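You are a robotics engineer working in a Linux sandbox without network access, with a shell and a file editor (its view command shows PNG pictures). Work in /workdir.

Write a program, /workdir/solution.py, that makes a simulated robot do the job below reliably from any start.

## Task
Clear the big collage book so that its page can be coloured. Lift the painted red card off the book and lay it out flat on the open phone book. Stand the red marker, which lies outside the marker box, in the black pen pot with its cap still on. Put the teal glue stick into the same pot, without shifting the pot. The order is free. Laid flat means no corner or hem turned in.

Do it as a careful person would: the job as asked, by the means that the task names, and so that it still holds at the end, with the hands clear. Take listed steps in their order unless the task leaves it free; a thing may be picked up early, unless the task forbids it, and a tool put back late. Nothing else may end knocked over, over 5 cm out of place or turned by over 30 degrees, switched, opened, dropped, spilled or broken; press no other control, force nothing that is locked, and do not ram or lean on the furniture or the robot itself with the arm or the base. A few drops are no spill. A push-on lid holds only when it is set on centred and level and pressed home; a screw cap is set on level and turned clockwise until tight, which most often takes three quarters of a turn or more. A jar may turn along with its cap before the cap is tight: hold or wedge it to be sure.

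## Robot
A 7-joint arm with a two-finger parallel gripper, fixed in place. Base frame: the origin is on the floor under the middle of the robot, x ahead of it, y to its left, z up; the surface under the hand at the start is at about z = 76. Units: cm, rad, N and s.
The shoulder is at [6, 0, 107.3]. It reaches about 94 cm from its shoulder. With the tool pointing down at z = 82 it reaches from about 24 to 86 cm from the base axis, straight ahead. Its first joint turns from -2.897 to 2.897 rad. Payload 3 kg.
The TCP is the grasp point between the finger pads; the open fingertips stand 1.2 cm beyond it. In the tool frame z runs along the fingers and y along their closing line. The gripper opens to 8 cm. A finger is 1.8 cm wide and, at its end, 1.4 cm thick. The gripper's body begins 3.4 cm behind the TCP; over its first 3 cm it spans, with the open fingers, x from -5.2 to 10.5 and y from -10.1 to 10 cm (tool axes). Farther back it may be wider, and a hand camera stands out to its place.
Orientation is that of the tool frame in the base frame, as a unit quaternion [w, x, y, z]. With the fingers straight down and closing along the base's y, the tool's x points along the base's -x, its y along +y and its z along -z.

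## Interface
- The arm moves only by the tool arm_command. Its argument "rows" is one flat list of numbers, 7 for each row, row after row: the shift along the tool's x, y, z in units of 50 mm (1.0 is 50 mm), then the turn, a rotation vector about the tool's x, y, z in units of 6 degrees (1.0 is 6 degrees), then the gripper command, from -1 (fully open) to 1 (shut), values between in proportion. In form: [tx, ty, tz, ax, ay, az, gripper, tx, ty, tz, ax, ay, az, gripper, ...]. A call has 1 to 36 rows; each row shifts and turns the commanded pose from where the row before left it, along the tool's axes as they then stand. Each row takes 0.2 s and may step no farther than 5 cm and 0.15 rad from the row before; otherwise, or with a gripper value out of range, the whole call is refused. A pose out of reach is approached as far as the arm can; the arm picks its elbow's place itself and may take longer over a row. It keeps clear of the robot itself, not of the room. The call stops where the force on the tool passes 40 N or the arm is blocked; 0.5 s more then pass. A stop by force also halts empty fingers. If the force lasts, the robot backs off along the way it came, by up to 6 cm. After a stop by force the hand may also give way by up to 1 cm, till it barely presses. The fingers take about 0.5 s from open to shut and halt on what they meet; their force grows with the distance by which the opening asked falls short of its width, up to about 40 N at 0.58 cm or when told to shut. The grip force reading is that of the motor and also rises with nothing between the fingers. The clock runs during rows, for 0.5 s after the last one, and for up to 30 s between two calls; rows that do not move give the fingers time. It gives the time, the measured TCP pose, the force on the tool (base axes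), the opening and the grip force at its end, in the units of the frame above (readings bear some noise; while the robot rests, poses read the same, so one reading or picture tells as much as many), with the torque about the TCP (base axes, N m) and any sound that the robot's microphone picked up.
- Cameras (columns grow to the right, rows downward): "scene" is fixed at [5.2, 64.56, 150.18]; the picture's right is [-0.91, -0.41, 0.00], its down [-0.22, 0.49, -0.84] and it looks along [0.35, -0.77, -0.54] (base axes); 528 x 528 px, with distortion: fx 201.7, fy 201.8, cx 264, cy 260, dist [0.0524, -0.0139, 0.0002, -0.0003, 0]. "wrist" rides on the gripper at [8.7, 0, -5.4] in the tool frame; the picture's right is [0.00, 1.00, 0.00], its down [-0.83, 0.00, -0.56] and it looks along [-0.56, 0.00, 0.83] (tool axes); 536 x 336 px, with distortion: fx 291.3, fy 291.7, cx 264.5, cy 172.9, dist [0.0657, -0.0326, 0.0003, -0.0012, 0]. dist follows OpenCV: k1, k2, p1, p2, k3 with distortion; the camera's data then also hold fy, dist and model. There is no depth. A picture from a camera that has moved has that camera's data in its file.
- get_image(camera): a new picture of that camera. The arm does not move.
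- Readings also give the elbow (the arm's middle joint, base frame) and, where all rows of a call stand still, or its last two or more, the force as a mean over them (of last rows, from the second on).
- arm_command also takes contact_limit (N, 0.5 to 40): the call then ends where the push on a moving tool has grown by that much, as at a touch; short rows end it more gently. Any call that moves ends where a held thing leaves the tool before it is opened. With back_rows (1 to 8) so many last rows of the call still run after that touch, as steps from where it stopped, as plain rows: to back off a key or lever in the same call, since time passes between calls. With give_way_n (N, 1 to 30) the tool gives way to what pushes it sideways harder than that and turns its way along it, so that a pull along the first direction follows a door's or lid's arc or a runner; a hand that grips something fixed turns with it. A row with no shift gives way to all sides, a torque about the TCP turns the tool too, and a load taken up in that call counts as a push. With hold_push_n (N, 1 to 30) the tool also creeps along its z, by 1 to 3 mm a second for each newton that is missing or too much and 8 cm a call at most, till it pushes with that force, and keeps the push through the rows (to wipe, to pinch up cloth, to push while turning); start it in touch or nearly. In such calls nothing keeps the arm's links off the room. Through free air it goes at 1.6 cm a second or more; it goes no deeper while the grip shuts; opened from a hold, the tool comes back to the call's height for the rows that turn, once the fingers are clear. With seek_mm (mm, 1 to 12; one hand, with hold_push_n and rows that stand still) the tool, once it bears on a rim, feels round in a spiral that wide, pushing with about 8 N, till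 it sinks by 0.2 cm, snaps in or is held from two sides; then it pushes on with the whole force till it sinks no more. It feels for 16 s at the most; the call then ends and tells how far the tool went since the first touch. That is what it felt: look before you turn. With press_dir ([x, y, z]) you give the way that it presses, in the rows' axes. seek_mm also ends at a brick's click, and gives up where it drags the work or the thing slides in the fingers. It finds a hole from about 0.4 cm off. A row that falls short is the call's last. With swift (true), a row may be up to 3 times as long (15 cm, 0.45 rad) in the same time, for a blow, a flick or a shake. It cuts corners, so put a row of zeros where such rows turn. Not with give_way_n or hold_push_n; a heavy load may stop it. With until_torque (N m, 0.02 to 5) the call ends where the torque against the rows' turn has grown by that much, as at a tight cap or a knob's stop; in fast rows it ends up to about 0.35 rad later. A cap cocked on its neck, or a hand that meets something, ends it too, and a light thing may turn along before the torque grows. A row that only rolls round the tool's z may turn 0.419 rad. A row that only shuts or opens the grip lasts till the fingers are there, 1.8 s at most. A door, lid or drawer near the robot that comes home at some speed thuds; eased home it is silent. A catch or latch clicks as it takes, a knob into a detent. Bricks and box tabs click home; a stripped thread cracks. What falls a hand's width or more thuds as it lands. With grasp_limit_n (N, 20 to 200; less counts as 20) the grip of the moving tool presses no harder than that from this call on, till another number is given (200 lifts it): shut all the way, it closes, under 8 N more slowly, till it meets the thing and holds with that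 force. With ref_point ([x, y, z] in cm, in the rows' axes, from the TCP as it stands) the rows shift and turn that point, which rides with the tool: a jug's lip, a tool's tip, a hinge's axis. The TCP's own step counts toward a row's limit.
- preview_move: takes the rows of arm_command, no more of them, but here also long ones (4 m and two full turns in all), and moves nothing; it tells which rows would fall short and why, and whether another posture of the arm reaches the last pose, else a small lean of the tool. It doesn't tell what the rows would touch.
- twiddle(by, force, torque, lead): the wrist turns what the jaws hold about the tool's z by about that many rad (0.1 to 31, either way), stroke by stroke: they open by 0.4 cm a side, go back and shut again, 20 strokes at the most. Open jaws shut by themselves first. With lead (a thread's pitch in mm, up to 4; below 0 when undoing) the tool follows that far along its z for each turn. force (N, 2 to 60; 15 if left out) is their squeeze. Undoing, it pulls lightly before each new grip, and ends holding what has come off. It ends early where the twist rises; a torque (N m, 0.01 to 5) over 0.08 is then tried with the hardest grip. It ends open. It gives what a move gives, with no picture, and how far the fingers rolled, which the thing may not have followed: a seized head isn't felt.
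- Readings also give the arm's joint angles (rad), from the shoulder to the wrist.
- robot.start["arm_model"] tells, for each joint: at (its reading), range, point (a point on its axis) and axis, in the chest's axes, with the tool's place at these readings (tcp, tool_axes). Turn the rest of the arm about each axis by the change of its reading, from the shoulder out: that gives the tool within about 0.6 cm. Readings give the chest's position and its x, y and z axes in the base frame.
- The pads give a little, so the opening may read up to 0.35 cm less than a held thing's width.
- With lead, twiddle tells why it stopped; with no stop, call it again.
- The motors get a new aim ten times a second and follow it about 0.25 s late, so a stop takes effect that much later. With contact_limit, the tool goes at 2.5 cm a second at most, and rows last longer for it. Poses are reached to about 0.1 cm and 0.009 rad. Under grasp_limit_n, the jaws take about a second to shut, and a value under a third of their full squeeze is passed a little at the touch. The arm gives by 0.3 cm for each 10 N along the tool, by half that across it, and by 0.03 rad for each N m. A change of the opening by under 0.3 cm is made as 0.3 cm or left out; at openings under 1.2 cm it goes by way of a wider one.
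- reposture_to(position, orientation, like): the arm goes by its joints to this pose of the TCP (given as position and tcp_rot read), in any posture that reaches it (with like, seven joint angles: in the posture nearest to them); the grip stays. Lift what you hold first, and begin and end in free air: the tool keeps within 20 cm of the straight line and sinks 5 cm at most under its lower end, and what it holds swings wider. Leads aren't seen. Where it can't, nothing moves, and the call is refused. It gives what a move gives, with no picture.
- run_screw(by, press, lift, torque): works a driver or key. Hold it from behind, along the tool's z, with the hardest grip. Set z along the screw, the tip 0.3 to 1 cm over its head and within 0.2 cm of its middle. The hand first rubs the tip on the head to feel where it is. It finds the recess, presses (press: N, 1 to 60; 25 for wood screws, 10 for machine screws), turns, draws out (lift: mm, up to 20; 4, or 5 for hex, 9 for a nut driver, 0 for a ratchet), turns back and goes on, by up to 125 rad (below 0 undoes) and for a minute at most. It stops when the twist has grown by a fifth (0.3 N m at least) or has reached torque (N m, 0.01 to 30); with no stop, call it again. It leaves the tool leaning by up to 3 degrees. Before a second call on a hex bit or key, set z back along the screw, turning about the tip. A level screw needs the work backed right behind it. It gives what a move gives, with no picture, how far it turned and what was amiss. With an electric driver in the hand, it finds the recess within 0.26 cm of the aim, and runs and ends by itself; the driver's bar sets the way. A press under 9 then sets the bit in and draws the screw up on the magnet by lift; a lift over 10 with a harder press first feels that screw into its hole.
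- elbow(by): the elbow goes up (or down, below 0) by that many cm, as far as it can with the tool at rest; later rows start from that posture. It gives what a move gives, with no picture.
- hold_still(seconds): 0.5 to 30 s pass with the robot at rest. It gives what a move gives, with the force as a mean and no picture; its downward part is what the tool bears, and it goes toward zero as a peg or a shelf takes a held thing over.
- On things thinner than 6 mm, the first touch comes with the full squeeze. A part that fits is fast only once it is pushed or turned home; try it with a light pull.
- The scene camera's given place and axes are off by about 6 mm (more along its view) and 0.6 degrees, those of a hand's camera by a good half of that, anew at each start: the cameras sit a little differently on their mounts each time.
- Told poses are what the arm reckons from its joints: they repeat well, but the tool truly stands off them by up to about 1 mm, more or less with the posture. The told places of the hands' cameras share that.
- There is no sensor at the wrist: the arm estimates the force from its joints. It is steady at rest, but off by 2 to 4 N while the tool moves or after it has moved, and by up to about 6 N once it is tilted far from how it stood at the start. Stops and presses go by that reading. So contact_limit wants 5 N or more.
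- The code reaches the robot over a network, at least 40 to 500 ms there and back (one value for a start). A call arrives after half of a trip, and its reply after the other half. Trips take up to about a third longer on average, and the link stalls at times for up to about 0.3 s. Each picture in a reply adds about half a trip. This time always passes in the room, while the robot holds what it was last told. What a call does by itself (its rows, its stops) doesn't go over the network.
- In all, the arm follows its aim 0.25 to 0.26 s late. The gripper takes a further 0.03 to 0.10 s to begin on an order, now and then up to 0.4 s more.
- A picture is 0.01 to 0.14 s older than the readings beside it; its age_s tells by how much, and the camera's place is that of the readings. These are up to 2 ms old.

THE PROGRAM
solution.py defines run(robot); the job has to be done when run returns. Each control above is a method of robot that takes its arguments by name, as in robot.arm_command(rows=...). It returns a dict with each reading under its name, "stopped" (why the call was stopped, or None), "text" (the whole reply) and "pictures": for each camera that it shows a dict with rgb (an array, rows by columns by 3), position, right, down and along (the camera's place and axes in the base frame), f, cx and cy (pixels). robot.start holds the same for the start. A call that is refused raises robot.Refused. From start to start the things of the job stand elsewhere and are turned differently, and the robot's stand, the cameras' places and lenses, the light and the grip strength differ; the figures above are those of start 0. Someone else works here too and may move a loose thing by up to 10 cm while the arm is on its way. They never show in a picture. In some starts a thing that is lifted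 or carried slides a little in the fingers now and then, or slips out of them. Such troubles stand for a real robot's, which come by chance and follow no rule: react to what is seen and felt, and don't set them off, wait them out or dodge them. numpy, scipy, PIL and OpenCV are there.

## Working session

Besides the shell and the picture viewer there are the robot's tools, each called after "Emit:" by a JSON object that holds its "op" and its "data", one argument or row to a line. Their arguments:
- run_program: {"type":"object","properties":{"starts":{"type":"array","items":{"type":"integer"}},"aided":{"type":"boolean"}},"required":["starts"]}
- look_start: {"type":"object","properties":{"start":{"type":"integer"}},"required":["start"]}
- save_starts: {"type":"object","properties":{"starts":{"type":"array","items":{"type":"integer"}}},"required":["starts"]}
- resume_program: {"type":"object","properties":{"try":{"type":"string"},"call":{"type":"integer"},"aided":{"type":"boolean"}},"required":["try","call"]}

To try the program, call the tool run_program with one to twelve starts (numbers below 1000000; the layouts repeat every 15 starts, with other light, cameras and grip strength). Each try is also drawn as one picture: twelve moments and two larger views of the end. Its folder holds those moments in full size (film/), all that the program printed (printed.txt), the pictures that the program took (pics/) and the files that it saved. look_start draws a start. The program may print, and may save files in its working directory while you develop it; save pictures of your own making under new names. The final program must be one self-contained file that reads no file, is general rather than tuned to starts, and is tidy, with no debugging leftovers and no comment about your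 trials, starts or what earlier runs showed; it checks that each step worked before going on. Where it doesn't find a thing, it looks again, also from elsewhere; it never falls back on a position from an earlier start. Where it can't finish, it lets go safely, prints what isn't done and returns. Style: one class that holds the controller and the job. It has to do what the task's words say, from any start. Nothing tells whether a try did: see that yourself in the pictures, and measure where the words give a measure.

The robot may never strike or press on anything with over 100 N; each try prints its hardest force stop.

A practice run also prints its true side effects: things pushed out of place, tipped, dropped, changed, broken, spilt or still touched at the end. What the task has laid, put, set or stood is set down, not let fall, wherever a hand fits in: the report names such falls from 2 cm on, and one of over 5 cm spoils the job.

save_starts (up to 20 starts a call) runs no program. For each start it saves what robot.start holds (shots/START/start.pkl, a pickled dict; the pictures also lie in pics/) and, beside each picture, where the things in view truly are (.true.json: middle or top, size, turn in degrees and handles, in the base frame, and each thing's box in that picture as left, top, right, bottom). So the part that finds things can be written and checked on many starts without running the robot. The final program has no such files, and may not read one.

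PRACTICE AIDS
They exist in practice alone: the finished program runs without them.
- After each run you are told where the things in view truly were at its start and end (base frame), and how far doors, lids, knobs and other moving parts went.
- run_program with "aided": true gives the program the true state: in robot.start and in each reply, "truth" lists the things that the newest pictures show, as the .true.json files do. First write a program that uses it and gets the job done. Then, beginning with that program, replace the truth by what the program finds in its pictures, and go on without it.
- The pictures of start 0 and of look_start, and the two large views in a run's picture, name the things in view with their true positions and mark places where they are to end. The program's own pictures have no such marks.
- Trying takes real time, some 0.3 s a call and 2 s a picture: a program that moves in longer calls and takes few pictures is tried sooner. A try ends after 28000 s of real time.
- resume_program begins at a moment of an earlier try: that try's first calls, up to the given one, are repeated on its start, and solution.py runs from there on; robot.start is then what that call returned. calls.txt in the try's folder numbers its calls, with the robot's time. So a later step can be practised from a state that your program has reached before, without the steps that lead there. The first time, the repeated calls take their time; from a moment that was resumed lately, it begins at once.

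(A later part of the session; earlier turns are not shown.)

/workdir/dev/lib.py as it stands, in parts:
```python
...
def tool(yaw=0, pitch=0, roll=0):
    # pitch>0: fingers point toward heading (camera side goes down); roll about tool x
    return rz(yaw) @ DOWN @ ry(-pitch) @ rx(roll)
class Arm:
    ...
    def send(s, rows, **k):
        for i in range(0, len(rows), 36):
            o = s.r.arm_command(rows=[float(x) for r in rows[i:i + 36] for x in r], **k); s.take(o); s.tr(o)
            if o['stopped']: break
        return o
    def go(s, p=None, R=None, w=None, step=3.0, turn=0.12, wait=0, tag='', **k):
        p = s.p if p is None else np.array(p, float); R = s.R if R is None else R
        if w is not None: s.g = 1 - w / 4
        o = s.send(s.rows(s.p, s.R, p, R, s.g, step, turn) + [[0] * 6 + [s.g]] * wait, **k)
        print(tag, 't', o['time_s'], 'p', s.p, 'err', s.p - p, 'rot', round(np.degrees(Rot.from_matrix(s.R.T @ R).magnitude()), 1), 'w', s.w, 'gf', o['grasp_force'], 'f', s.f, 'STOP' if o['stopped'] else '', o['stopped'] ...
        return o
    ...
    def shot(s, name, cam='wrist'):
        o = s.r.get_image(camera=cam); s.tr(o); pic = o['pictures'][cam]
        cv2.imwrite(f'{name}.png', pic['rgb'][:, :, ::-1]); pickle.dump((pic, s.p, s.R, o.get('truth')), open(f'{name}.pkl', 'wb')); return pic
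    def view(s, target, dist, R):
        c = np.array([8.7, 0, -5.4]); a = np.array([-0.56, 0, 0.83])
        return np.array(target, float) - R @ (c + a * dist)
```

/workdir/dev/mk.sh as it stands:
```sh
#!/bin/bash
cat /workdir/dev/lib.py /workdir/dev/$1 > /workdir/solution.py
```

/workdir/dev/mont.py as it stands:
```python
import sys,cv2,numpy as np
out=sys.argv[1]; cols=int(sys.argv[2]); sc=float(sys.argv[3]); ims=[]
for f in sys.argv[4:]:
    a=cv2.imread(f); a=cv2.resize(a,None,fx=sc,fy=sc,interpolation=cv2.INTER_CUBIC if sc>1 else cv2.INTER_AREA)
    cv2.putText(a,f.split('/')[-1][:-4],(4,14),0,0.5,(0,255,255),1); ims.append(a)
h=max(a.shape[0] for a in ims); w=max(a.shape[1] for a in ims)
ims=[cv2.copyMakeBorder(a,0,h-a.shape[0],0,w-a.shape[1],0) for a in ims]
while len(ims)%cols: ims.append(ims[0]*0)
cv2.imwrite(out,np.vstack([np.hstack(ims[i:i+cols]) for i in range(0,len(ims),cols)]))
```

```bash
cd /workdir; d=runs/004_start3; cut -c1-110 $d/printed.txt; python3 - <<'E'
import cv2,numpy as np
d='runs/004_start3/'
ims=[cv2.resize(cv2.imread(d+f's_{n}.png')[200:420,230:450],None,fx=2.4,fy=2.4,interpolation=cv2.INTER_CUBIC) for n in ('0_0_0','0_-50_0','0_0_35')]
w=[cv2.imread(d+f'w_{n}.png')[:,4:532] for n in ('0_0_0','4_0_0','0_0_35')]
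cv2.imwrite('dev/m.png',np.vstack([np.hstack(ims),np.hstack(w)]))
E
```

```text
 t 2.8 p [ 47.91 -12.09  92.07] err [-0.09 -0.09  0.07] rot 0.1 w 0.0 gf 31.0 f [0.4 0.2 0.9]  
0 0 0 0 z 1.25 f [-0.3  0.4  0.5] tq [-0.13, -0.09, 0.03] z axis [ 0.  0. -1.] stopped in row 36: the force on
0 0 -20 0 z 1.45 f [-0.3 -1.   1.8] tq [0.08, -0.03, -0.08] z axis [-0.34  0.   -0.94] stopped in row 36: the 
0 0 -30 0 z 1.51 f [-1.3 -0.1  2.5] tq [0.1, -0.16, -0.03] z axis [-0.5   0.   -0.87] stopped in row 36: the f
0 0 -40 0 z 1.51 f [ 0.1 -0.2  3.6] tq [0.13, -0.08, 0.12] z axis [-0.64 -0.   -0.77] stopped in row 36: the f
0 0 -50 0 z 1.46 f [-0.6  0.1  2.5] tq [0.07, -0.11, 0.0] z axis [-0.77  0.01 -0.64] stopped in row 36: the fo
0 0 -60 0 z 2.22 f [-0.8  0.5  4.6] tq [0.04, -0.39, 0.1] z axis [-0.86 -0.   -0.51] stopped in row 34: the fo
0 0 20 0 z 1.47 f [-0.7 -1.3 -0.1] tq [0.12, -0.11, 0.1] z axis [ 0.34  0.   -0.94] stopped in row 36: the for
0 0 30 0 z 1.52 f [-1.8  0.   0.1] tq [0.01, -0.2, 0.15] z axis [ 0.5   0.   -0.87] stopped in row 36: the for
0 0 40 0 z 2.32 f [-0.1 -1.1  1.2] tq [0.04, -0.04, 0.14] z axis [ 0.64 -0.   -0.77] stopped in row 33: the fo
0 90 0 15 z 1.54 f [-0.5 -1.3  0.5] tq [0.1, -0.19, 0.21] z axis [ 0.26  0.   -0.97] stopped in row 35: the fo
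0 90 0 25 z 1.67 f [ 0.   0.1 -0.1] tq [0.01, -0.05, 0.07] z axis [ 0.43  0.   -0.91] stopped in row 36: the f
0 90 0 35 z 2.36 f [-1.2 -0.9  1.5] tq [0.07, -0.05, 0.2] z axis [ 0.56  0.   -0.83] stopped in row 34: the fo
0 90 0 45 z 4.13 f [-0.9 -0.2 -0.5] tq [-0.04, -0.3, 0.12] z axis [ 0.71  0.   -0.71] stopped in row 26: the f
0 90 0 -25 z 1.71 f [-1.3  0.3  3. ] tq [0.12, -0.17, -0.03] z axis [-0.42  0.01 -0.91] stopped in row 36: the
0 90 0 -35 z 2.53 f [0.4 0.5 3.8] tq [0.06, -0.15, -0.01] z axis [-0.58 -0.   -0.82] stopped in row 33: the fo
0 90 0 -45 z 4.1 f [-0.3  0.1  2. ] tq [0.11, 0.02, -0.11] z axis [-0.7  -0.   -0.71] stopped in row 26: the f
4 90 0 25 z 2.57 f [-0.3 -0.8  0.8] tq [0.08, 0.04, 0.11] z axis [ 0.42  0.   -0.91] stopped in row 32: the fo
4 0 0 0 z 1.23 f [ 0.  -1.2  2. ] tq [0.06, -0.06, 0.0] z axis [ 0. -0. -1.] stopped in row 36: the force on t
```

View /workdir/dev/m.png

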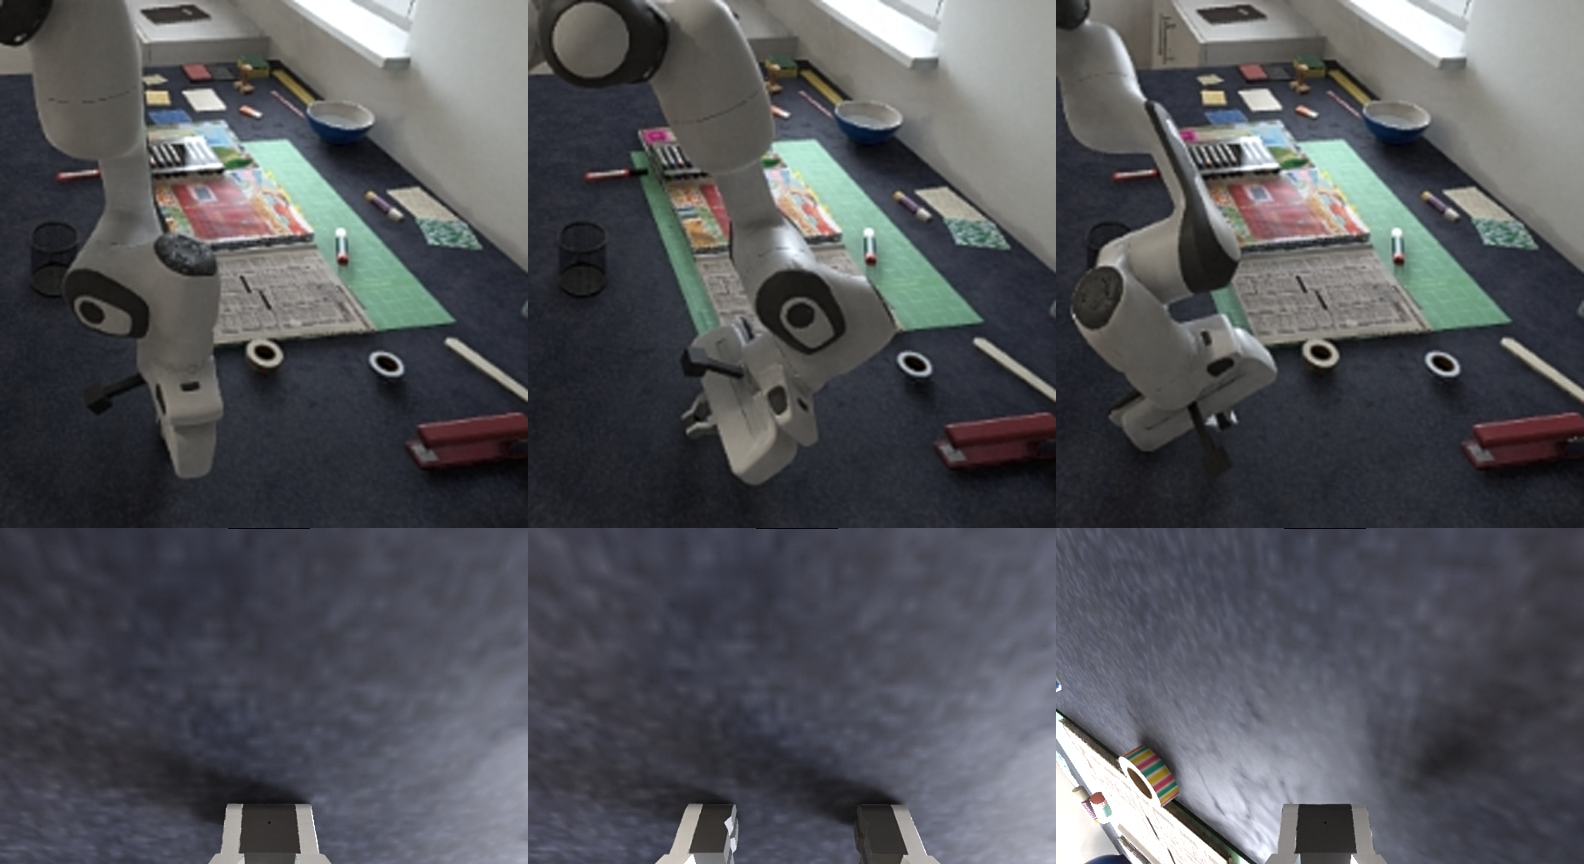

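```bash
cd /workdir; cat >> dev/lib.py <<'E'
    def card(s, tag=''):
        c = s.truth.get('painted red card'); print('   card', tag, c['centre'], c['own_corners'], 'top', c['top_z'], 'open', c['lies_open'])
    def both(s, name):
        s.shot(name + '_w'); s.shot(name + '_s', 'scene'); s.card(name)
E
sed -i "s/'STOP' if o\['stopped'\] else '', o\['stopped'\] or '')/(o['stopped'] or '')[:60])/" dev/lib.py
cat > dev/e3.py <<'E'
def run(robot):
    a = Arm(robot)
    R = tool(0)
    a.go([65, 28, 84], R, w=3.0)
    a.go([65, 28, 80], R)
    a.go([65, 28, 78.5], R, contact_limit=5, step=0.15)
    a.both('a')
    a.go(a.p + [0, -3, 0], R, step=0.5, hold_push_n=5)
    a.both('b')
    a.go(a.p + [0, 0, 3]); a.go([65, 30, 81]); a.go([65, 30, 78.5], R, contact_limit=5, step=0.15)
    a.go(a.p + [0, -4, 0], R, step=0.5, hold_push_n=3)
    a.both('c')
    a.go(a.p + [0, 0, 6])
    R = tool(90, 30)
    a.go(a.view([65, 17, 78], 16, R), R, w=8); a.both('d')
    R = tool(0, 30)
    a.go(a.view([60, 17, 78], 16, R), R, w=8); a.both('e')
E
dev/mk.sh e3.py
```

```text
(no output)
```

Emit:
{"op": "run_program", "data": {
  "starts": [3],
  "aided": true
}}

```text
start 3: the program ran to its end; ended at 27 s after 21 calls; force stops 0; side effects: none; picture: runs/005_start3/film.png
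truly, at the start (base frame, cm): painted red card middle [65.0, 33.2, 78.2], its own corners [[57.9, 43.1, 78.1], [58.0, 23.1, 78.1], [72.2, 23.3, 78.1], [72.0, 43.2, 78.1]], 100% lying open; open phone book top [65.1, 9.6, 77.0], turned -90.0 degrees; red marker middle [42.0, 50.0, 76.9], turned -87.0 degrees; teal glue stick middle [83.6, 18.8, 77.3], turned 153.0 degrees; pen pot middle [31.1, 18.4, 80.9], turned 54.0 degrees; striped paper tape middle [59.5, -2.7, 76.7], turned -90.0 degrees
truly, at the end (base frame, cm): painted red card middle [65.4, 32.3, 78.3], its own corners [[58.3, 42.3, 78.1], [58.3, 22.3, 78.2], [72.5, 22.3, 78.1], [72.5, 42.3, 78.1]], 100% lying open; open phone book top [65.1, 9.6, 77.0], turned -90.0 degrees; red marker middle [42.0, 50.0, 76.9], turned -87.0 degrees; teal glue stick middle [83.6, 18.8, 77.3], turned 153.0 degrees; pen pot middle [31.1, 18.4, 80.9], turned 54.0 degrees; old phone book middle [65.5, 10.5, 77.0], turned -90.0 degrees; top page of the phone book middle [65.1, 9.6, 77.0], its own corners [[51.4, 19.0, 77.0], [51.1, 0.4, 77.0], [78.8, 0.1, 77.0], [79.1, 18.7, 77.0]], 100% lying open; torn snippet of cream paper middle [66.9, 2.6, 77.0], its own corners [[66.2, 3.4, 77.0], [66.0, 2.3, 77.0], [67.6, 1.9, 77.0], [67.9, 3.0, 77.0]], 100% lying open; quilt page of the glue book middle [65.7, 33.7, 78.1], turned to 0.0 degrees (shut 0.0, open 180.0); second page of the glue book middle [65.7, 33.7, 78.0], turned to 0.0 degrees (shut 0.0, open 180.0); third page of the glue book middle [65.7, 33.7, 77.9], turned to -0.0 degrees (shut 0.0, open 180.0); big glue book middle [66.3, 33.7, 77.1], turned -90.0 degrees; green cutting mat middle [69.8, 30.0, 76.1], turned -90.0 degrees; striped paper tape middle [59.5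, -2.7, 76.7], turned -90.0 degrees; knob of the teal glue stick middle [81.9, 15.5, 77.3], turned to 180.0 degrees (shut 0.0, open 720.0); cap of the teal glue stick middle [85.1, 21.8, 77.3], turned 153.0 degrees
truly, parts that move: quilt page of the glue book turns from 0 (shut) to 180 (open) degrees: -0 at the start, -0 to -0 on the way, 0 at the end; second page of the glue book turns from 0 (shut) to 180 (open) degrees: -0 at the start, -0 to -0 on the way, 0 at the end; third page of the glue book turns from 0 (shut) to 180 (open) degrees: -0 at the start, -0 to -0 on the way, -0 at the end; tuck flap of the marker box turns from 0 (shut) to 90 (open) degrees: 94 at the start, 94 to 94 on the way, 94 at the end; lid of the marker box turns from 0 (shut) to 180 (open) degrees: 74 at the start, 74 to 74 on the way, 74 at the end; knob of the teal glue stick turns from 0 (shut) to 720 (open) degrees: 180 at the start, 180 to 180 on the way, 180 at the end; front half of the glue book turns from 180 (shut) to 0 (open) degrees: -0 at the start, -0 to -0 on the way, -0 at the end
 t 3.6 p [64.97 27.96 84.08] err [-0.03 -0.04  0.08] rot 0.0 w 2.98 gf 0.0 f [-0.7 -0.2  0.3] 
 t 4.6 p [65.06 28.02 80.02] err [0.06 0.02 0.02] rot 0.1 w 2.98 gf 0.0 f [ 0.4 -0.2  0.9] 
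 t 6.5 p [65.03 28.01 79.49] err [0.03 0.01 0.99] rot 0.2 w 2.98 gf 0.0 f [-0.7 -0.2  7.1] stopped in row 6: the force on the tool changed by as much a
   card a [65.1, 33.2, 78.2] [[57.9, 43.1, 78.1], [58.1, 23.1, 78.1], [72.3, 23.3, 78.1], [72.1, 43.3, 78.1]] top 78.3 open 1.0
 t 8.6 p [64.96 25.04 79.42] err [-0.07  0.03 -0.07] rot 0.2 w 3.01 gf 1.1 f [-1.2  3.2  5.1] 
   card b [65.4, 32.3, 78.2] [[58.3, 42.3, 78.1], [58.3, 22.3, 78.2], [72.5, 22.4, 78.1], [72.4, 42.4, 78.2]] top 78.3 open 1.0
 t 10.7 p [64.95 25.02 82.4 ] err [-0.01 -0.02 -0.02] rot 0.2 w 2.98 gf 0.1 f [-0.4 -0.6  0.1] 
 t 11.7 p [65.04 30.01 81.07] err [0.04 0.01 0.07] rot 0.3 w 2.98 gf 0.0 f [-0.8 -0.5 -0.3] 
 t 15.1 p [65.06 30.11 79.48] err [0.06 0.11 0.98] rot 0.3 w 2.98 gf 0.0 f [-0.9 -0.3  0.5] stopped in row 14: the force on the tool changed by as much 
 t 17.3 p [65.   26.09 79.41] err [-0.06 -0.02 -0.07] rot 0.5 w 2.98 gf 0.7 f [-0.2  0.6  2.5] 
   card c [65.4, 32.3, 78.2] [[58.4, 42.3, 78.1], [58.3, 22.3, 78.2], [72.5, 22.3, 78.1], [72.5, 42.3, 78.2]] top 78.3 open 1.0
 t 18.7 p [65.   26.05 85.22] err [ 0.   -0.04 -0.19] rot 0.2 w 2.98 gf 0.1 f [ 0.  -0.4 -0.5] 
 t 22.9 p [65.01 12.8  84.7 ] err [ 0.01 -0.03  0.01] rot 0.3 w 8.0 gf 0.0 f [0.9 0.7 0.5] 
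   card d [65.4, 32.3, 78.3] [[58.3, 42.3, 78.1], [58.3, 22.3, 78.2], [72.5, 22.3, 78.1], [72.5, 42.3, 78.1]] top 78.5 open 1.0
 t 26.7 p [55.8  16.9  84.72] err [-0.03 -0.1   0.03] rot 0.3 w 8.0 gf 0.0 f [-0.2  0.4 -0.2] 
   card e [65.4, 32.3, 78.3] [[58.3, 42.3, 78.1], [58.3, 22.3, 78.2], [72.5, 22.3, 78.1], [72.5, 42.3, 78.1]] top 78.5 open 1.0
```

```bash
cd /workdir; d=runs/005_start3; python3 dev/mont.py dev/m.png 3 1 $d/[a-e]_w.png
```

```text
(no output)
```

View /workdir/dev/m.png

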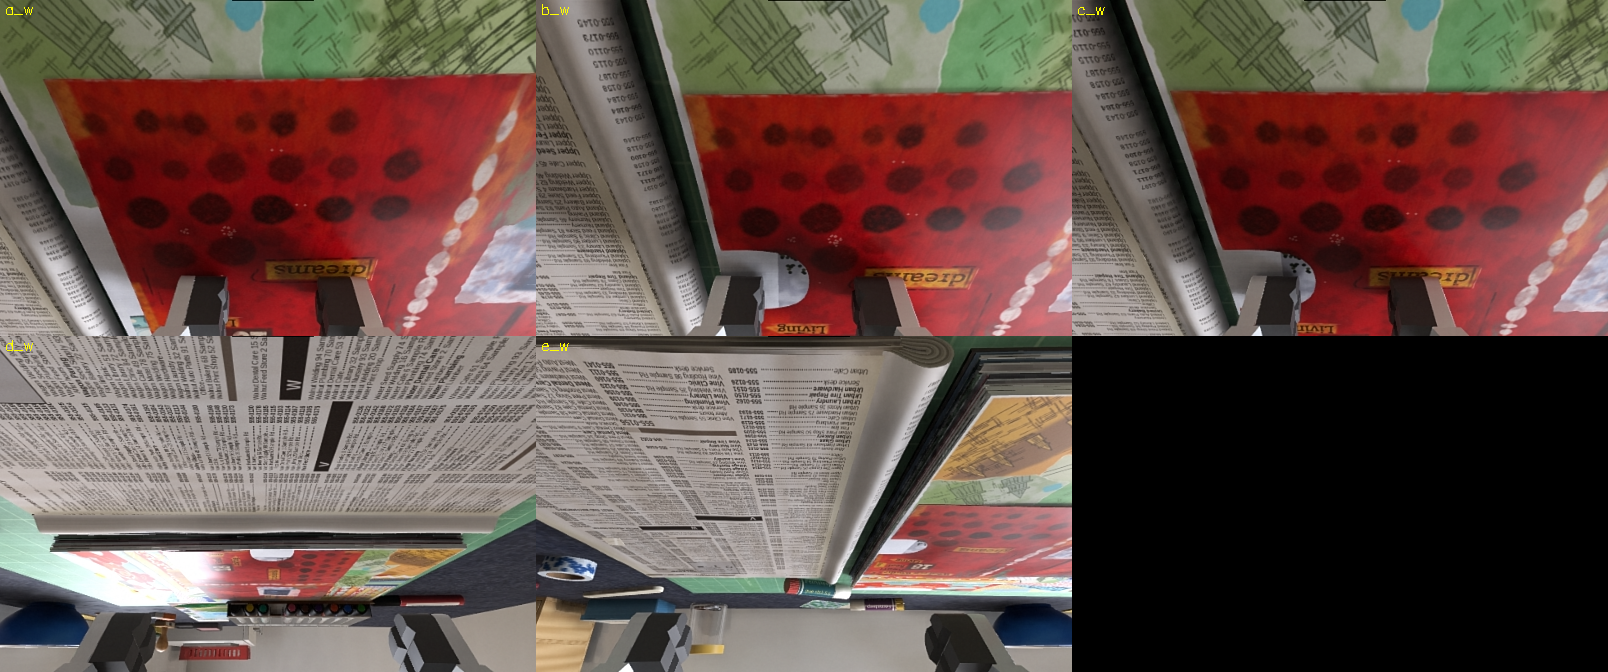

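```bash
cd /workdir; cat >> dev/lib.py <<'E'
STARTS = [[42.65,4.26],[44.75,20.99],[41.87,24.52],[40.05,9.07],[27.96,48.49],[40.24,31.75],[33.86,36.4],[34.28,27.47],[40.5,-10.14],[40.1,34.69],[42.62,35.25],[36.17,26.17],[39.77,-6.57],[23.45,47.08],[37.13,-9.15]]
def variant(robot):
    k = int(np.argmin(np.linalg.norm(np.array(STARTS) - robot.start['position'][:2], axis=1)))
    return [1, 5, 6, 7, 8, 9, 10, 11, 13].index(k)
E
cat > dev/e4.py <<'E'
def run(robot):
    a = Arm(robot); v = variant(robot)
    R = tool(0)
    if v == 0:   # drag at stepped heights
        a.go([65, 37, 84], R, w=3.0)
        for z in (79.8, 79.7, 79.6, 79.55, 79.5, 79.45):
            a.go([65, 38, 80.5], R); a.go([65, 38, z], R, step=0.2, wait=2); a.go([65, 38, z], R, wait=2)
            a.go([65, 36.5, z], R, step=0.3, wait=2); a.both(f'z{z}')
            a.go([65, 36.5, 80.5], R)
    else:
        y, w, yaw, push = [(34, 4, 0, 3), (34, 6, 0, 1.5), (29.0, 4, 0, 2), (32, 4, 90, 3)][v - 1]
        R = tool(yaw)
        a.go([65, y, 84], R, w=w); a.go([65, y, 80], R)
        a.go([65, y, 78.5], R, contact_limit=5, step=0.15); a.both('a')
        a.send([[0] * 6 + [g] for g in np.linspace(a.g, 1, 10)] + [[0] * 6 + [1]] * 2, hold_push_n=push); a.g = 1; print(a.p, a.w, a.f); a.both('b')
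        a.go(a.p + [0, 0, 2], step=0.5); a.both('c')
        a.go(a.p + [0, -4, 4], step=0.5); a.both('d')
E
dev/mk.sh e4.py
```

```text
(no output)
```

Emit:
{"op": "run_program", "data": {
  "starts": [1,5,6,7,8],
  "aided": true
}}

```text
start 1: the program ran to its end; ended at 59 s after 43 calls; force stops 0; side effects: none; picture: runs/006_start1/film.png
truly, at the start (base frame, cm): painted red card middle [65.0, 38.2, 78.2], its own corners [[57.9, 48.1, 78.1], [58.0, 28.1, 78.1], [72.2, 28.3, 78.1], [72.0, 48.2, 78.1]], 100% lying open; open phone book top [65.1, 14.6, 77.0], turned -90.0 degrees; red marker middle [42.0, 55.0, 76.9], turned -87.0 degrees; teal glue stick middle [83.6, 23.8, 77.3], turned 153.0 degrees; pen pot middle [36.4, 29.1, 80.9], turned -146.0 degrees
truly, at the end (base frame, cm): painted red card middle [65.0, 37.9, 78.2], its own corners [[57.9, 47.8, 78.1], [58.1, 27.8, 78.1], [72.2, 28.0, 78.1], [72.0, 48.0, 78.1]], 100% lying open; open phone book top [65.1, 14.6, 77.0], turned -90.0 degrees; red marker middle [42.0, 55.0, 76.9], turned -87.0 degrees; pen pot middle [36.4, 29.1, 80.9], turned -146.0 degrees; quilt page of the glue book middle [65.7, 38.7, 78.1], turned to -0.0 degrees (shut 0.0, open 180.0); big glue book middle [66.3, 38.7, 77.1], turned -90.0 degrees; green cutting mat middle [69.8, 35.0, 76.1], turned -90.0 degrees; tuck flap of the marker box middle [61.0, 46.2, 78.8], turned to 94.0 degrees (shut 0.0, open 90.0); lid of the marker box middle [61.0, 47.9, 78.4], turned to 74.0 degrees (shut 0.0, open 180.0); cap of the teal marker middle [65.7, 51.2, 79.0], turned 0.0 degrees; cap of the yellow marker middle [67.4, 51.2, 79.0], turned 1.0 degrees; cap of the pink marker middle [61.8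, 51.1, 79.0], turned 1.0 degrees; cap of the brown marker middle [60.0, 51.1, 79.0], turned 0.0 degrees; cap of the black marker middle [69.5, 51.2, 79.0], turned -179.0 degrees; cap of the purple marker middle [58.2, 51.0, 79.0], turned -179.0 degrees; cap of the orange marker middle [56.2, 51.0, 79.0], turned 1.0 degrees
truly, parts that move: quilt page of the glue book turns from 0 (shut) to 180 (open) degrees: -0 at the start, -0 to -0 on the way, -0 at the end; second page of the glue book turns from 0 (shut) to 180 (open) degrees: -0 at the start, -0 to -0 on the way, -0 at the end; third page of the glue book turns from 0 (shut) to 180 (open) degrees: -0 at the start, -0 to -0 on the way, -0 at the end; tuck flap of the marker box turns from 0 (shut) to 90 (open) degrees: 94 at the start, 94 to 94 on the way, 94 at the end; lid of the marker box turns from 0 (shut) to 180 (open) degrees: 74 at the start, 74 to 74 on the way, 74 at the end
[ 0.   -0.12 -0.05] rot 0.5 w 3.02 gf 0.0 f [ 0.7 -0.4 -0.5] 
 t 22.8 p [64.99 38.02 80.53] err [-0.01  0.02  0.03] rot 0.4 w 3.02 gf 0.1 f [ 0.1 -1.8 -0.4] 
 t 25.0 p [64.99 38.06 79.56] err [-0.01  0.06 -0.04] rot 0.1 w 3.02 gf 0.0 f [-0.4  0.2  0.5] 
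 t 26.4 p [64.98 38.06 79.56] err [-0.02  0.06 -0.04] rot 0.1 w 3.02 gf 0.1 f [-0.4  0.2  0.4] 
 t 28.9 p [64.98 36.44 79.67] err [-0.02 -0.06  0.07] rot 0.1 w 3.02 gf 0.0 f [-0.4 -0.3  0.6] 
   card z79.6 [65.0, 38.2, 78.2] [[57.9, 48.1, 78.1], [58.0, 28.1, 78.1], [72.2, 28.3, 78.1], [72.0, 48.2, 78.1]] top 78.4 open 1.0
 t 30.9 p [65.   36.54 80.5 ] err [0.   0.04 0.  ] rot 0.5 w 3.02 gf 0.0 f [-0.8 -0.9 -0.7] 
 t 32.1 p [65.03 37.95 80.54] err [ 0.03 -0.05  0.04] rot 0.4 w 3.02 gf 0.2 f [ 1.2 -0.5 -2.1] 
 t 34.4 p [64.98 38.04 79.55] err [-0.02  0.04  0.  ] rot 0.2 w 3.02 gf 0.1 f [-0.1  0.1 -0.7] 
 t 35.8 p [64.98 38.04 79.55] err [-0.02  0.04  0.  ] rot 0.2 w 3.02 gf 0.1 f [-0.1  0.1 -0.6] 
 t 38.2 p [64.97 36.39 79.55] err [-0.03 -0.11  0.  ] rot 0.6 w 3.02 gf 0.1 f [-0.1 -1.8 -1.1] 
   card z79.55 [65.0, 38.2, 78.2] [[57.9, 48.1, 78.1], [58.0, 28.1, 78.1], [72.2, 28.3, 78.1], [72.0, 48.2, 78.1]] top 78.4 open 1.0
 t 40.2 p [65.01 36.51 80.46] err [ 0.01  0.01 -0.04] rot 0.4 w 3.02 gf 0.0 f [-1.  -1.2 -1.3] 
 t 41.3 p [65.02 38.   80.51] err [0.02 0.   0.01] rot 0.2 w 3.02 gf 0.0 f [-0.9 -1.9  0.4] 
 t 43.7 p [65.01 38.03 79.49] err [ 0.01  0.03 -0.01] rot 0.2 w 3.02 gf 0.1 f [ 0.  -1.2  0.3] 
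 t 45.1 p [65.01 38.02 79.51] err [0.01 0.02 0.01] rot 0.5 w 3.02 gf 0.1 f [ 0.  -0.3  0. ] 
 t 47.6 p [64.99 36.47 79.55] err [-0.01 -0.03  0.05] rot 0.5 w 3.02 gf 0.1 f [ 0.3 -0.3 -0.2] 
   card z79.5 [65.0, 38.2, 78.2] [[57.9, 48.1, 78.1], [58.0, 28.1, 78.2], [72.2, 28.3, 78.1], [72.0, 48.2, 78.1]] top 78.4 open 1.0
 t 49.5 p [64.96 36.46 80.48] err [-0.04 -0.04 -0.02] rot 0.2 w 3.02 gf 0.1 f [ 0.   0.1 -0.1] 
 t 50.6 p [65.11 38.04 80.49] err [ 0.11  0.04 -0.01] rot 0.2 w 3.02 gf 0.0 f [-0.8  0.  -1.2] 
 t 53.0 p [64.95 37.96 79.45] err [-0.05 -0.04  0.  ] rot 0.4 w 3.02 gf 0.1 f [-0.5  1.2 -0.8] 
 t 54.5 p [65.   38.08 79.45] err [0.   0.08 0.  ] rot 0.2 w 3.02 gf 0.2 f [ 0.3  1.3 -1.1] 
 t 56.9 p [65.02 36.45 79.44] err [ 0.02 -0.05 -0.01] rot 0.2 w 3.02 gf 0.1 f [ 0.8 -0.3 -2.1] 
   card z79.45 [65.0, 37.9, 78.2] [[57.9, 47.8, 78.1], [58.1, 27.8, 78.1], [72.2, 28.0, 78.1], [72.0, 48.0, 78.2]] top 78.3 open 1.0
 t 58.9 p [64.91 36.5  80.49] err [-0.09  0.   -0.01] rot 0.5 w 3.02 gf 0.1 f [ 0.7 -0.4  0. ]

start 5: the program ran to its end; ended at 24 s after 14 calls; force stops 0; side effects: none; picture: runs/006_start5/film.png
truly, at the start (base frame, cm): painted red card middle [65.0, 38.2, 78.2], its own corners [[57.9, 48.1, 78.1], [58.0, 28.1, 78.1], [72.2, 28.3, 78.1], [72.0, 48.2, 78.1]], 100% lying open; open phone book top [65.1, 14.6, 77.0], turned -90.0 degrees; red marker middle [42.0, 55.0, 76.9], turned -87.0 degrees; pot top [36.9, 39.6, 76.4], turned -145.0 degrees; teal glue stick middle [83.6, 23.8, 77.3], turned 153.0 degrees; pen pot middle [36.9, 39.6, 80.9], turned -145.0 degrees; cap of the green marker middle [52.6, 50.9, 79.0], turned -179.0 degrees; cap of the blue marker middle [54.4, 51.0, 79.0], turned 0.0 degrees; cap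 of the orange marker middle [56.2, 51.0, 79.0], turned 1.0 degrees; tuck flap of the marker box middle [61.0, 46.2, 78.8], turned to 94.0 degrees (shut 0.0, open 90.0); cap of the purple marker middle [58.2, 51.0, 79.0], turned -179.0 degrees; cap of the red marker middle [47.1, 55.0, 77.1], turned -87.0 degrees; lid of the marker box middle [61.0, 47.9, 78.4], turned to 74.0 degrees (shut 0.0, open 180.0); cap of the brown marker middle [60.0, 51.1, 79.0], turned 0.0 degrees; quilt page of the glue book middle [65.7, 38.7, 78.1], turned to -0.0 degrees (shut 0.0, open 180.0); second page of the glue book middle [65.7, 38.7, 78.0], turned to -0.0 degrees (shut 0.0, open 180.0)
truly, at the end (base frame, cm): painted red card middle [65.0, 37.6, 78.2], its own corners [[57.8, 47.5, 78.1], [58.0, 27.5, 78.1], [72.2, 27.7, 78.1], [72.0, 47.6, 78.1]], 100% lying open; open phone book top [65.1, 14.6, 77.0], turned -90.0 degrees; red marker middle [42.0, 55.0, 76.9], turned -87.0 degrees; teal glue stick middle [83.6, 23.8, 77.3], turned 153.0 degrees; pen pot middle [36.9, 39.6, 80.9], turned -145.0 degrees; quilt page of the glue book middle [65.7, 38.7, 78.1], turned to -0.0 degrees (shut 0.0, open 180.0); second page of the glue book middle [65.7, 38.7, 78.0], turned to -0.0 degrees (shut 0.0, open 180.0); third page of the glue book middle [65.7, 38.7, 77.9], turned to -0.0 degrees (shut 0.0, open 180.0); green cutting mat middle [69.8, 35.0, 76.1], turned -90.0 degrees; big glue book middle [66.3, 38.7, 77.1], turned -90.0 degrees; old phone book middle [65.5, 15.5, 77.0], turned -90.0 degrees; top page of the phone book middle [65.1, 14.6, 77.0], its own corners [[51.4, 24.0, 77.0], [51.1, 5.4, 77.0], [78.8, 5.1, 77.0], [79.1, 23.7, 77.0]], 100% lying open; tuck flap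 of the marker box middle [61.1, 46.2, 78.8], turned to 94.0 degrees (shut 0.0, open 90.0); lid of the marker box middle [61.0, 47.9, 78.4], turned to 74.0 degrees (shut 0.0, open 180.0); knob of the teal glue stick middle [81.9, 20.5, 77.3], turned to 180.0 degrees (shut 0.0, open 720.0); cap of the teal marker middle [65.7, 51.2, 79.0], turned 0.0 degrees
truly, parts that move: tuck flap of the marker box turns from 0 (shut) to 90 (open) degrees: 94 at the start, 94 to 94 on the way, 94 at the end; lid of the marker box turns from 0 (shut) to 180 (open) degrees: 74 at the start, 74 to 74 on the way, 74 at the end; quilt page of the glue book turns from 0 (shut) to 180 (open) degrees: -0 at the start, -0 to -0 on the way, -0 at the end; second page of the glue book turns from 0 (shut) to 180 (open) degrees: -0 at the start, -0 to -0 on the way, -0 at the end; third page of the glue book turns from 0 (shut) to 180 (open) degrees: -0 at the start, -0 to -0 on the way, -0 at the end; knob of the teal glue stick turns from 0 (shut) to 720 (open) degrees: 180 at the start, 180 to 180 on the way, 180 at the end
 t 3.2 p [64.96 34.04 83.97] err [-0.04  0.04 -0.03] rot 0.1 w 4.0 gf 0.1 f [ 1.7 -0.6 -0.1] 
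 t 4.4 p [65.01 34.01 80.06] err [0.01 0.01 0.06] rot 0.2 w 4.0 gf 0.0 f [1.5 0.2 0.4] 
 t 6.4 p [64.99 34.02 79.52] err [-0.01  0.02  1.02] rot 0.2 w 4.0 gf 0.1 f [1.7 0.  0. ] stopped in row 6: the force on the tool changed by as much a
   card a [65.1, 38.2, 78.2] [[57.9, 48.1, 78.1], [58.1, 28.1, 78.2], [72.3, 28.3, 78.1], [72.1, 48.3, 78.2]] top 78.3 open 1.0
[64.98 33.99 79.5 ] 0.0 [2.4 0.2 3.2]
   card b [65.0, 37.6, 78.2] [[57.8, 47.5, 78.1], [58.0, 27.5, 78.2], [72.2, 27.7, 78.1], [72.0, 47.7, 78.2]] top 78.3 open 1.0
 t 19.1 p [64.95 33.96 81.45] err [-0.03 -0.03 -0.05] rot 0.0 w 0.0 gf 34.7 f [ 2.7 -1.  -0.5] 
   card c [65.0, 37.6, 78.2] [[57.8, 47.5, 78.1], [58.0, 27.5, 78.1], [72.2, 27.7, 78.1], [72.0, 47.6, 78.1]] top 78.4 open 1.0
 t 23.2 p [65.01 30.03 85.41] err [ 0.06  0.07 -0.04] rot 0.0 w 0.0 gf 34.3 f [ 2.3 -1.4  0.6] 
   card d [65.0, 37.6, 78.2] [[57.8, 47.5, 78.1], [58.0, 27.5, 78.1], [72.2, 27.7, 78.1], [72.0, 47.6, 78.1]] top 78.4 open 1.0

start 6: the program ran to its end; ended at 18 s after 14 calls; force stops 0; side effects: none; picture: runs/006_start6/film.png
truly, at the start (base frame, cm): painted red card middle [65.0, 38.2, 78.2], its own corners [[57.9, 48.1, 78.1], [58.0, 28.1, 78.1], [72.2, 28.3, 78.1], [72.0, 48.2, 78.1]], 100% lying open; open phone book top [65.1, 14.6, 77.0], turned -90.0 degrees; red marker middle [42.0, 55.0, 76.9], turned -87.0 degrees; pot top [35.4, 17.7, 76.4], turned 119.0 degrees; teal glue stick middle [83.6, 23.8, 77.3], turned 153.0 degrees; pen pot middle [35.4, 17.7, 80.9], turned 119.0 degrees; cap of the green marker middle [52.6, 50.9, 79.0], turned -179.0 degrees; cap of the blue marker middle [54.4, 51.0, 79.0], turned 0.0 degrees; cap of the red marker middle [47.1, 55.0, 77.1],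 turned -87.0 degrees; cap of the orange marker middle [56.2, 51.0, 79.0], turned 1.0 degrees; green marker middle [52.5, 56.0, 78.9], turned -179.0 degrees; cap of the purple marker middle [58.2, 51.0, 79.0], turned -179.0 degrees; tuck flap of the marker box middle [61.0, 46.2, 78.8], turned to 94.0 degrees (shut 0.0, open 90.0); blue marker middle [54.3, 56.1, 79.0], turned 0.0 degrees; cap of the brown marker middle [60.0, 51.1, 79.0], turned 0.0 degrees; lid of the marker box middle [61.0, 47.9, 78.4], turned to 74.0 degrees (shut 0.0, open 180.0)
truly, at the end (base frame, cm): painted red card middle [65.1, 38.2, 78.2], its own corners [[57.9, 48.1, 78.1], [58.1, 28.1, 78.1], [72.2, 28.3, 78.1], [72.1, 48.3, 78.1]], 100% lying open; open phone book top [65.1, 14.6, 77.0], turned -90.0 degrees; red marker middle [42.0, 55.0, 76.9], turned -87.0 degrees; pot top [35.4, 17.7, 76.4], turned 119.0 degrees; teal glue stick middle [83.6, 23.8, 77.3], turned 153.0 degrees; pen pot middle [35.4, 17.7, 80.9], turned 119.0 degrees; quilt page of the glue book middle [65.7, 38.7, 78.1], turned to -0.0 degrees (shut 0.0, open 180.0); second page of the glue book middle [65.7, 38.7, 78.0], turned to -0.0 degrees (shut 0.0, open 180.0); third page of the glue book middle [65.7, 38.7, 77.9], turned to -0.0 degrees (shut 0.0, open 180.0); green cutting mat middle [69.8, 35.0, 76.1], turned -90.0 degrees; big glue book middle [66.3, 38.7, 77.1], turned -90.0 degrees; old phone book middle [65.5, 15.5, 77.0], turned -90.0 degrees; top page of the phone book middle [65.1, 14.6, 77.0], its own corners [[51.4, 24.0, 77.0], [51.1, 5.4, 77.0], [78.8, 5.1, 77.0], [79.1, 23.7, 77.0]], 100% lying open; tuck flap of the marker box middle [61.0, 46.2, 78.8], turned to 94.0 degrees (shut 0.0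, open 90.0); lid of the marker box middle [61.0, 47.9, 78.4], turned to 74.0 degrees (shut 0.0, open 180.0); knob of the teal glue stick middle [81.9, 20.5, 77.3], turned to 180.0 degrees (shut 0.0, open 720.0)
truly, parts that move: tuck flap of the marker box turns from 0 (shut) to 90 (open) degrees: 94 at the start, 94 to 94 on the way, 94 at the end; lid of the marker box turns from 0 (shut) to 180 (open) degrees: 74 at the start, 74 to 74 on the way, 74 at the end; quilt page of the glue book turns from 0 (shut) to 180 (open) degrees: -0 at the start, -0 to -0 on the way, -0 at the end; second page of the glue book turns from 0 (shut) to 180 (open) degrees: -0 at the start, -0 to -0 on the way, -0 at the end; third page of the glue book turns from 0 (shut) to 180 (open) degrees: -0 at the start, -0 to -0 on the way, -0 at the end; front half of the glue book turns from 180 (shut) to 0 (open) degrees: -0 at the start, -0 to -0 on the way, -0 at the end; knob of the teal glue stick turns from 0 (shut) to 720 (open) degrees: 180 at the start, 180 to 180 on the way, 180 at the end
 t 3.4 p [65.04 34.1  84.1 ] err [0.04 0.1  0.1 ] rot 0.3 w 6.0 gf 0.0 f [-0.7  1.4  0.4] 
 t 4.6 p [65.   33.95 80.02] err [ 0.   -0.05  0.02] rot 0.2 w 6.0 gf 0.1 f [-0.5  0.9  0.2] 
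 t 6.6 p [64.98 33.93 79.43] err [-0.02 -0.07  0.93] rot 0.2 w 6.0 gf 0.0 f [0.  0.8 1.1] stopped in row 6: the force on the tool changed by as much a
   card a [65.1, 38.2, 78.2] [[57.9, 48.1, 78.1], [58.1, 28.1, 78.2], [72.2, 28.3, 78.1], [72.0, 48.3, 78.2]] top 78.3 open 1.0
[64.99 33.92 79.43] 0.0 [0.4 0.8 1.2]
   card b [65.1, 38.2, 78.2] [[57.9, 48.1, 78.1], [58.1, 28.1, 78.2], [72.3, 28.3, 78.1], [72.1, 48.3, 78.2]] top 78.3 open 1.0
 t 13.6 p [64.98 33.93 81.42] err [-0.01  0.01 -0.01] rot 0.0 w 0.0 gf 18.9 f [ 0.   0.2 -1. ] 
   card c [65.1, 38.2, 78.2] [[57.9, 48.1, 78.1], [58.1, 28.1, 78.1], [72.2, 28.3, 78.1], [72.1, 48.3, 78.1]] top 78.4 open 1.0
 t 17.4 p [64.98 29.94 85.33] err [ 0.    0.01 -0.09] rot 0.0 w 0.0 gf 18.8 f [-1.2  0.9 -0.1] 
   card d [65.1, 38.2, 78.2] [[57.9, 48.1, 78.1], [58.1, 28.1, 78.1], [72.2, 28.3, 78.1], [72.1, 48.3, 78.1]] top 78.4 open 1.0

start 7: the program ran to its end; ended at 16 s after 14 calls; force stops 0; side effects: none; picture: runs/006_start7/film.png
truly, at the start (base frame, cm): painted red card middle [65.0, 38.2, 78.2], its own corners [[57.9, 48.1, 78.1], [58.0, 28.1, 78.1], [72.2, 28.3, 78.1], [72.0, 48.2, 78.1]], 100% lying open; open phone book top [65.1, 14.6, 77.0], turned -90.0 degrees; red marker middle [42.0, 55.0, 76.9], turned -87.0 degrees; pot top [38.2, 45.7, 76.4], turned 68.0 degrees; teal glue stick middle [83.6, 23.8, 77.3], turned 153.0 degrees; pen pot middle [38.2, 45.7, 80.9], turned 68.0 degrees
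truly, at the end (base frame, cm): painted red card middle [65.2, 37.7, 78.2], its own corners [[57.9, 47.6, 78.1], [58.2, 27.6, 78.1], [72.4, 27.8, 78.1], [72.1, 47.8, 78.1]], 100% lying open; open phone book top [65.1, 14.6, 77.0], turned -90.0 degrees; red marker middle [42.0, 55.0, 76.9], turned -87.0 degrees; pot top [38.2, 45.7, 76.4], turned 68.0 degrees; teal glue stick middle [83.6, 23.8, 77.3], turned 153.0 degrees; pen pot middle [38.2, 45.7, 80.9], turned 68.0 degrees; old phone book middle [65.5, 15.5, 77.0], turned -90.0 degrees; top page of the phone book middle [65.1, 14.6, 77.0], its own corners [[51.4, 24.0, 77.0], [51.1, 5.4, 77.0], [78.8, 5.1, 77.0], [79.1, 23.7, 77.0]], 100% lying open; green cutting mat middle [69.8, 35.0, 76.1], turned -90.0 degrees; quilt page of the glue book middle [65.7, 38.7, 78.1], turned to -0.0 degrees (shut 0.0, open 180.0); second page of the glue book middle [65.7, 38.7, 78.0], turned to -0.0 degrees (shut 0.0, open 180.0); third page of the glue book middle [65.7, 38.7, 77.9], turned to -0.0 degrees (shut 0.0, open 180.0); big glue book middle [66.3, 38.7, 77.1], turned -90.0 degrees; cap of the teal glue stick middle [85.1, 26.8, 77.3], turned 153.0 degrees; tuck flap of the marker box middle [61.0, 46.2, 78.8], turned to 94.0 degrees (shut 0.0, open 90.0); lid of the marker box middle [61.0, 47.9, 78.4], turned to 74.0 degrees (shut 0.0, open 180.0)
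truly, parts that move: quilt page of the glue book turns from 0 (shut) to 180 (open) degrees: -0 at the start, -0 to -0 on the way, -0 at the end; second page of the glue book turns from 0 (shut) to 180 (open) degrees: -0 at the start, -0 to -0 on the way, -0 at the end; third page of the glue book turns from 0 (shut) to 180 (open) degrees: -0 at the start, -0 to -0 on the way, -0 at the end; tuck flap of the marker box turns from 0 (shut) to 90 (open) degrees: 94 at the start, 94 to 94 on the way, 94 at the end; lid of the marker box turns from 0 (shut) to 180 (open) degrees: 74 at the start, 74 to 74 on the way, 74 at the end; knob of the teal glue stick turns from 0 (shut) to 720 (open) degrees: 180 at the start, 180 to 180 on the way, 180 at the end
 t 3.8 p [65.08 29.1  84.1 ] err [0.08 0.1  0.1 ] rot 0.1 w 4.0 gf 0.1 f [0.7 0.4 0. ] 
 t 4.7 p [65.01 28.97 79.98] err [ 0.01 -0.03 -0.02] rot 0.1 w 4.0 gf 0.1 f [-0.4 -2.   1.2] 
 t 6.5 p [64.98 29.   79.41] err [-0.02  0.    0.91] rot 0.0 w 4.0 gf 0.1 f [-0.4 -1.4  2.5] stopped in row 6: the force on the tool changed by as much a
   card a [65.0, 38.2, 78.2] [[57.9, 48.1, 78.1], [58.1, 28.1, 78.2], [72.2, 28.3, 78.1], [72.0, 48.3, 78.2]] top 78.3 open 1.0
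[64.94 28.95 79.43] 0.0 [-0.8 -1.4  8.2]
   card b [65.2, 37.7, 78.2] [[57.9, 47.6, 78.1], [58.2, 27.6, 78.1], [72.4, 27.8, 78.1], [72.1, 47.8, 78.2]] top 78.3 open 1.0
 t 12.7 p [64.91 28.96 81.44] err [-0.03  0.01  0.01] rot 0.1 w 0.0 gf 17.9 f [-0.1 -0.2  1.4] 
   card c [65.2, 37.7, 78.2] [[57.9, 47.6, 78.1], [58.2, 27.6, 78.1], [72.4, 27.8, 78.1], [72.1, 47.8, 78.1]] top 78.4 open 1.0
 t 15.9 p [64.92 24.97 85.39] err [ 0.01  0.01 -0.05] rot 0.1 w 0.0 gf 18.2 f [-0.5 -0.9 -0.7] 
   card d [65.2, 37.7, 78.2] [[57.9, 47.6, 78.1], [58.2, 27.6, 78.1], [72.4, 27.8, 78.1], [72.1, 47.8, 78.1]] top 78.4 open 1.0

start 8: the program ran to its end; ended at 21 s after 14 calls; force stops 0; side effects: none; picture: runs/006_start8/film.png
truly, at the start (base frame, cm): painted red card middle [65.0, 38.2, 78.2], its own corners [[57.8, 48.1, 78.1], [58.0, 28.1, 78.1], [72.2, 28.3, 78.1], [72.0, 48.3, 78.1]], 100% lying open; open phone book top [65.1, 14.6, 77.0], turned -90.0 degrees; red marker middle [41.9, 55.0, 76.9], turned -87.0 degrees; pot top [41.1, 17.2, 76.4], turned -61.0 degrees; teal glue stick middle [83.6, 23.8, 77.3], turned 153.0 degrees; pen pot middle [41.1, 17.2, 80.9], turned -61.0 degrees; striped paper tape middle [59.5, 2.3, 76.7], turned -90.0 degrees
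truly, at the end (base frame, cm): painted red card middle [65.2, 38.4, 78.2], its own corners [[58.3, 48.5, 78.1], [57.9, 28.6, 78.1], [72.1, 28.3, 78.1], [72.5, 48.3, 78.1]], 100% lying open; open phone book top [65.1, 14.6, 77.0], turned -90.0 degrees; red marker middle [41.9, 55.0, 76.9], turned -87.0 degrees; pot top [41.1, 17.2, 76.4], turned -61.0 degrees; teal glue stick middle [83.6, 23.8, 77.3], turned 153.0 degrees; pen pot middle [41.1, 17.2, 80.9], turned -61.0 degrees; green cutting mat middle [69.8, 35.0, 76.1], turned -90.0 degrees; quilt page of the glue book middle [65.7, 38.7, 78.1], turned to -0.0 degrees (shut 0.0, open 180.0); second page of the glue book middle [65.7, 38.7, 78.0], turned to -0.0 degrees (shut 0.0, open 180.0); third page of the glue book middle [65.7, 38.7, 77.9], turned to -0.0 degrees (shut 0.0, open 180.0); big glue book middle [66.3, 38.7, 77.1], turned -90.0 degrees; old phone book middle [65.5, 15.5, 77.0], turned -90.0 degrees; top page of the phone book middle [65.1, 14.6, 77.0], its own corners [[51.4, 24.1, 77.0], [51.1, 5.4, 77.0], [78.8, 5.1, 77.0], [79.1, 23.7, 77.0]], 100% lying open; tuck flap of the marker box middle [61.0, 46.2, 78.8], turned to 94.0 degrees (shut 0.0, open 90.0); lid of the marker box middle [61.0, 47.9, 78.4], turned to 74.0 degrees (shut 0.0, open 180.0); cap of the teal glue stick middle [85.1, 26.8, 77.3], turned 153.0 degrees
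truly, parts that move: quilt page of the glue book turns from 0 (shut) to 180 (open) degrees: -0 at the start, -0 to -0 on the way, -0 at the end; second page of the glue book turns from 0 (shut) to 180 (open) degrees: -0 at the start, -0 to -0 on the way, -0 at the end; third page of the glue book turns from 0 (shut) to 180 (open) degrees: -0 at the start, -0 to -0 on the way, -0 at the end; tuck flap of the marker box turns from 0 (shut) to 90 (open) degrees: 94 at the start, 94 to 94 on the way, 94 at the end; lid of the marker box turns from 0 (shut) to 180 (open) degrees: 74 at the start, 74 to 74 on the way, 74 at the end
 t 5.4 p [65.   31.94 84.08] err [ 0.   -0.06  0.08] rot 0.1 w 3.99 gf 0.0 f [-0.7 -0.6 -0.1] 
 t 7.2 p [65.05 32.04 79.98] err [ 0.05  0.04 -0.02] rot 0.1 w 3.99 gf 0.0 f [ 1.3 -0.2 -0.1] 
 t 9.3 p [65.   32.09 79.54] err [0.   0.09 1.04] rot 0.1 w 3.99 gf 0.1 f [ 0.2 -0.4  3.9] stopped in row 6: the force on the tool changed by as much a
   card a [65.0, 38.3, 78.2] [[57.9, 48.2, 78.1], [58.0, 28.2, 78.2], [72.2, 28.3, 78.1], [72.0, 48.3, 78.2]] top 78.3 open 1.0
[64.99 32.08 79.44] 0.0 [-0.1  0.5  0. ]
   card b [65.1, 38.4, 78.1] [[58.2, 48.5, 78.1], [57.9, 28.5, 78.1], [72.0, 28.3, 78.1], [72.4, 48.3, 78.2]] top 78.3 open 1.0
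 t 16.8 p [64.92 32.05 81.38] err [-0.07 -0.03 -0.06] rot 0.0 w 0.0 gf 26.1 f [ 0.   0.8 -0.5] 
   card c [65.2, 38.4, 78.2] [[58.3, 48.5, 78.1], [57.9, 28.6, 78.1], [72.1, 28.3, 78.1], [72.5, 48.3, 78.1]] top 78.4 open 1.0
 t 20.5 p [65.02 28.12 85.36] err [ 0.1   0.07 -0.02] rot 0.0 w 0.0 gf 26.6 f [-0.6  1.5 -0.3] 
   card d [65.2, 38.4, 78.2] [[58.3, 48.5, 78.1], [57.9, 28.6, 78.1], [72.1, 28.3, 78.1], [72.5, 48.3, 78.1]] top 78.4 open 1.0
```

```bash
cd /workdir; cat >> dev/lib.py <<'E'
import builtins
def print(*a, **k):
    with open('log.txt', 'a') as f: builtins.print(*a, file=f, **k)
E
cat > dev/e5.py <<'E'
def run(robot):
    a = Arm(robot)
    R = tool(0)
    def drag(p, d, n, push, w, R):
        print('== drag', p, d, push, w)
        a.go([*p, 82], R, w=w); a.go([*p, 79.9], R)
        a.go([*p, 78.5], R, contact_limit=5, step=0.08)
        for i in range(n):
            a.go(a.p + [*d, 0], R, step=0.2, hold_push_n=push); a.shot('last'); a.card()
        a.shot(f'd{a.n}'); a.n += 1
        a.go(a.p + [0, 0, 3])
    drag([65, 37], [-0.6, 0], 3, 2, 3, R)
    drag([64, 37], [0.6, 0], 3, 4, 0, R)
    drag([65, 37], [0, -0.6], 6, 3, 3, R)
E
dev/mk.sh e5.py
```

```text
(no output)
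```

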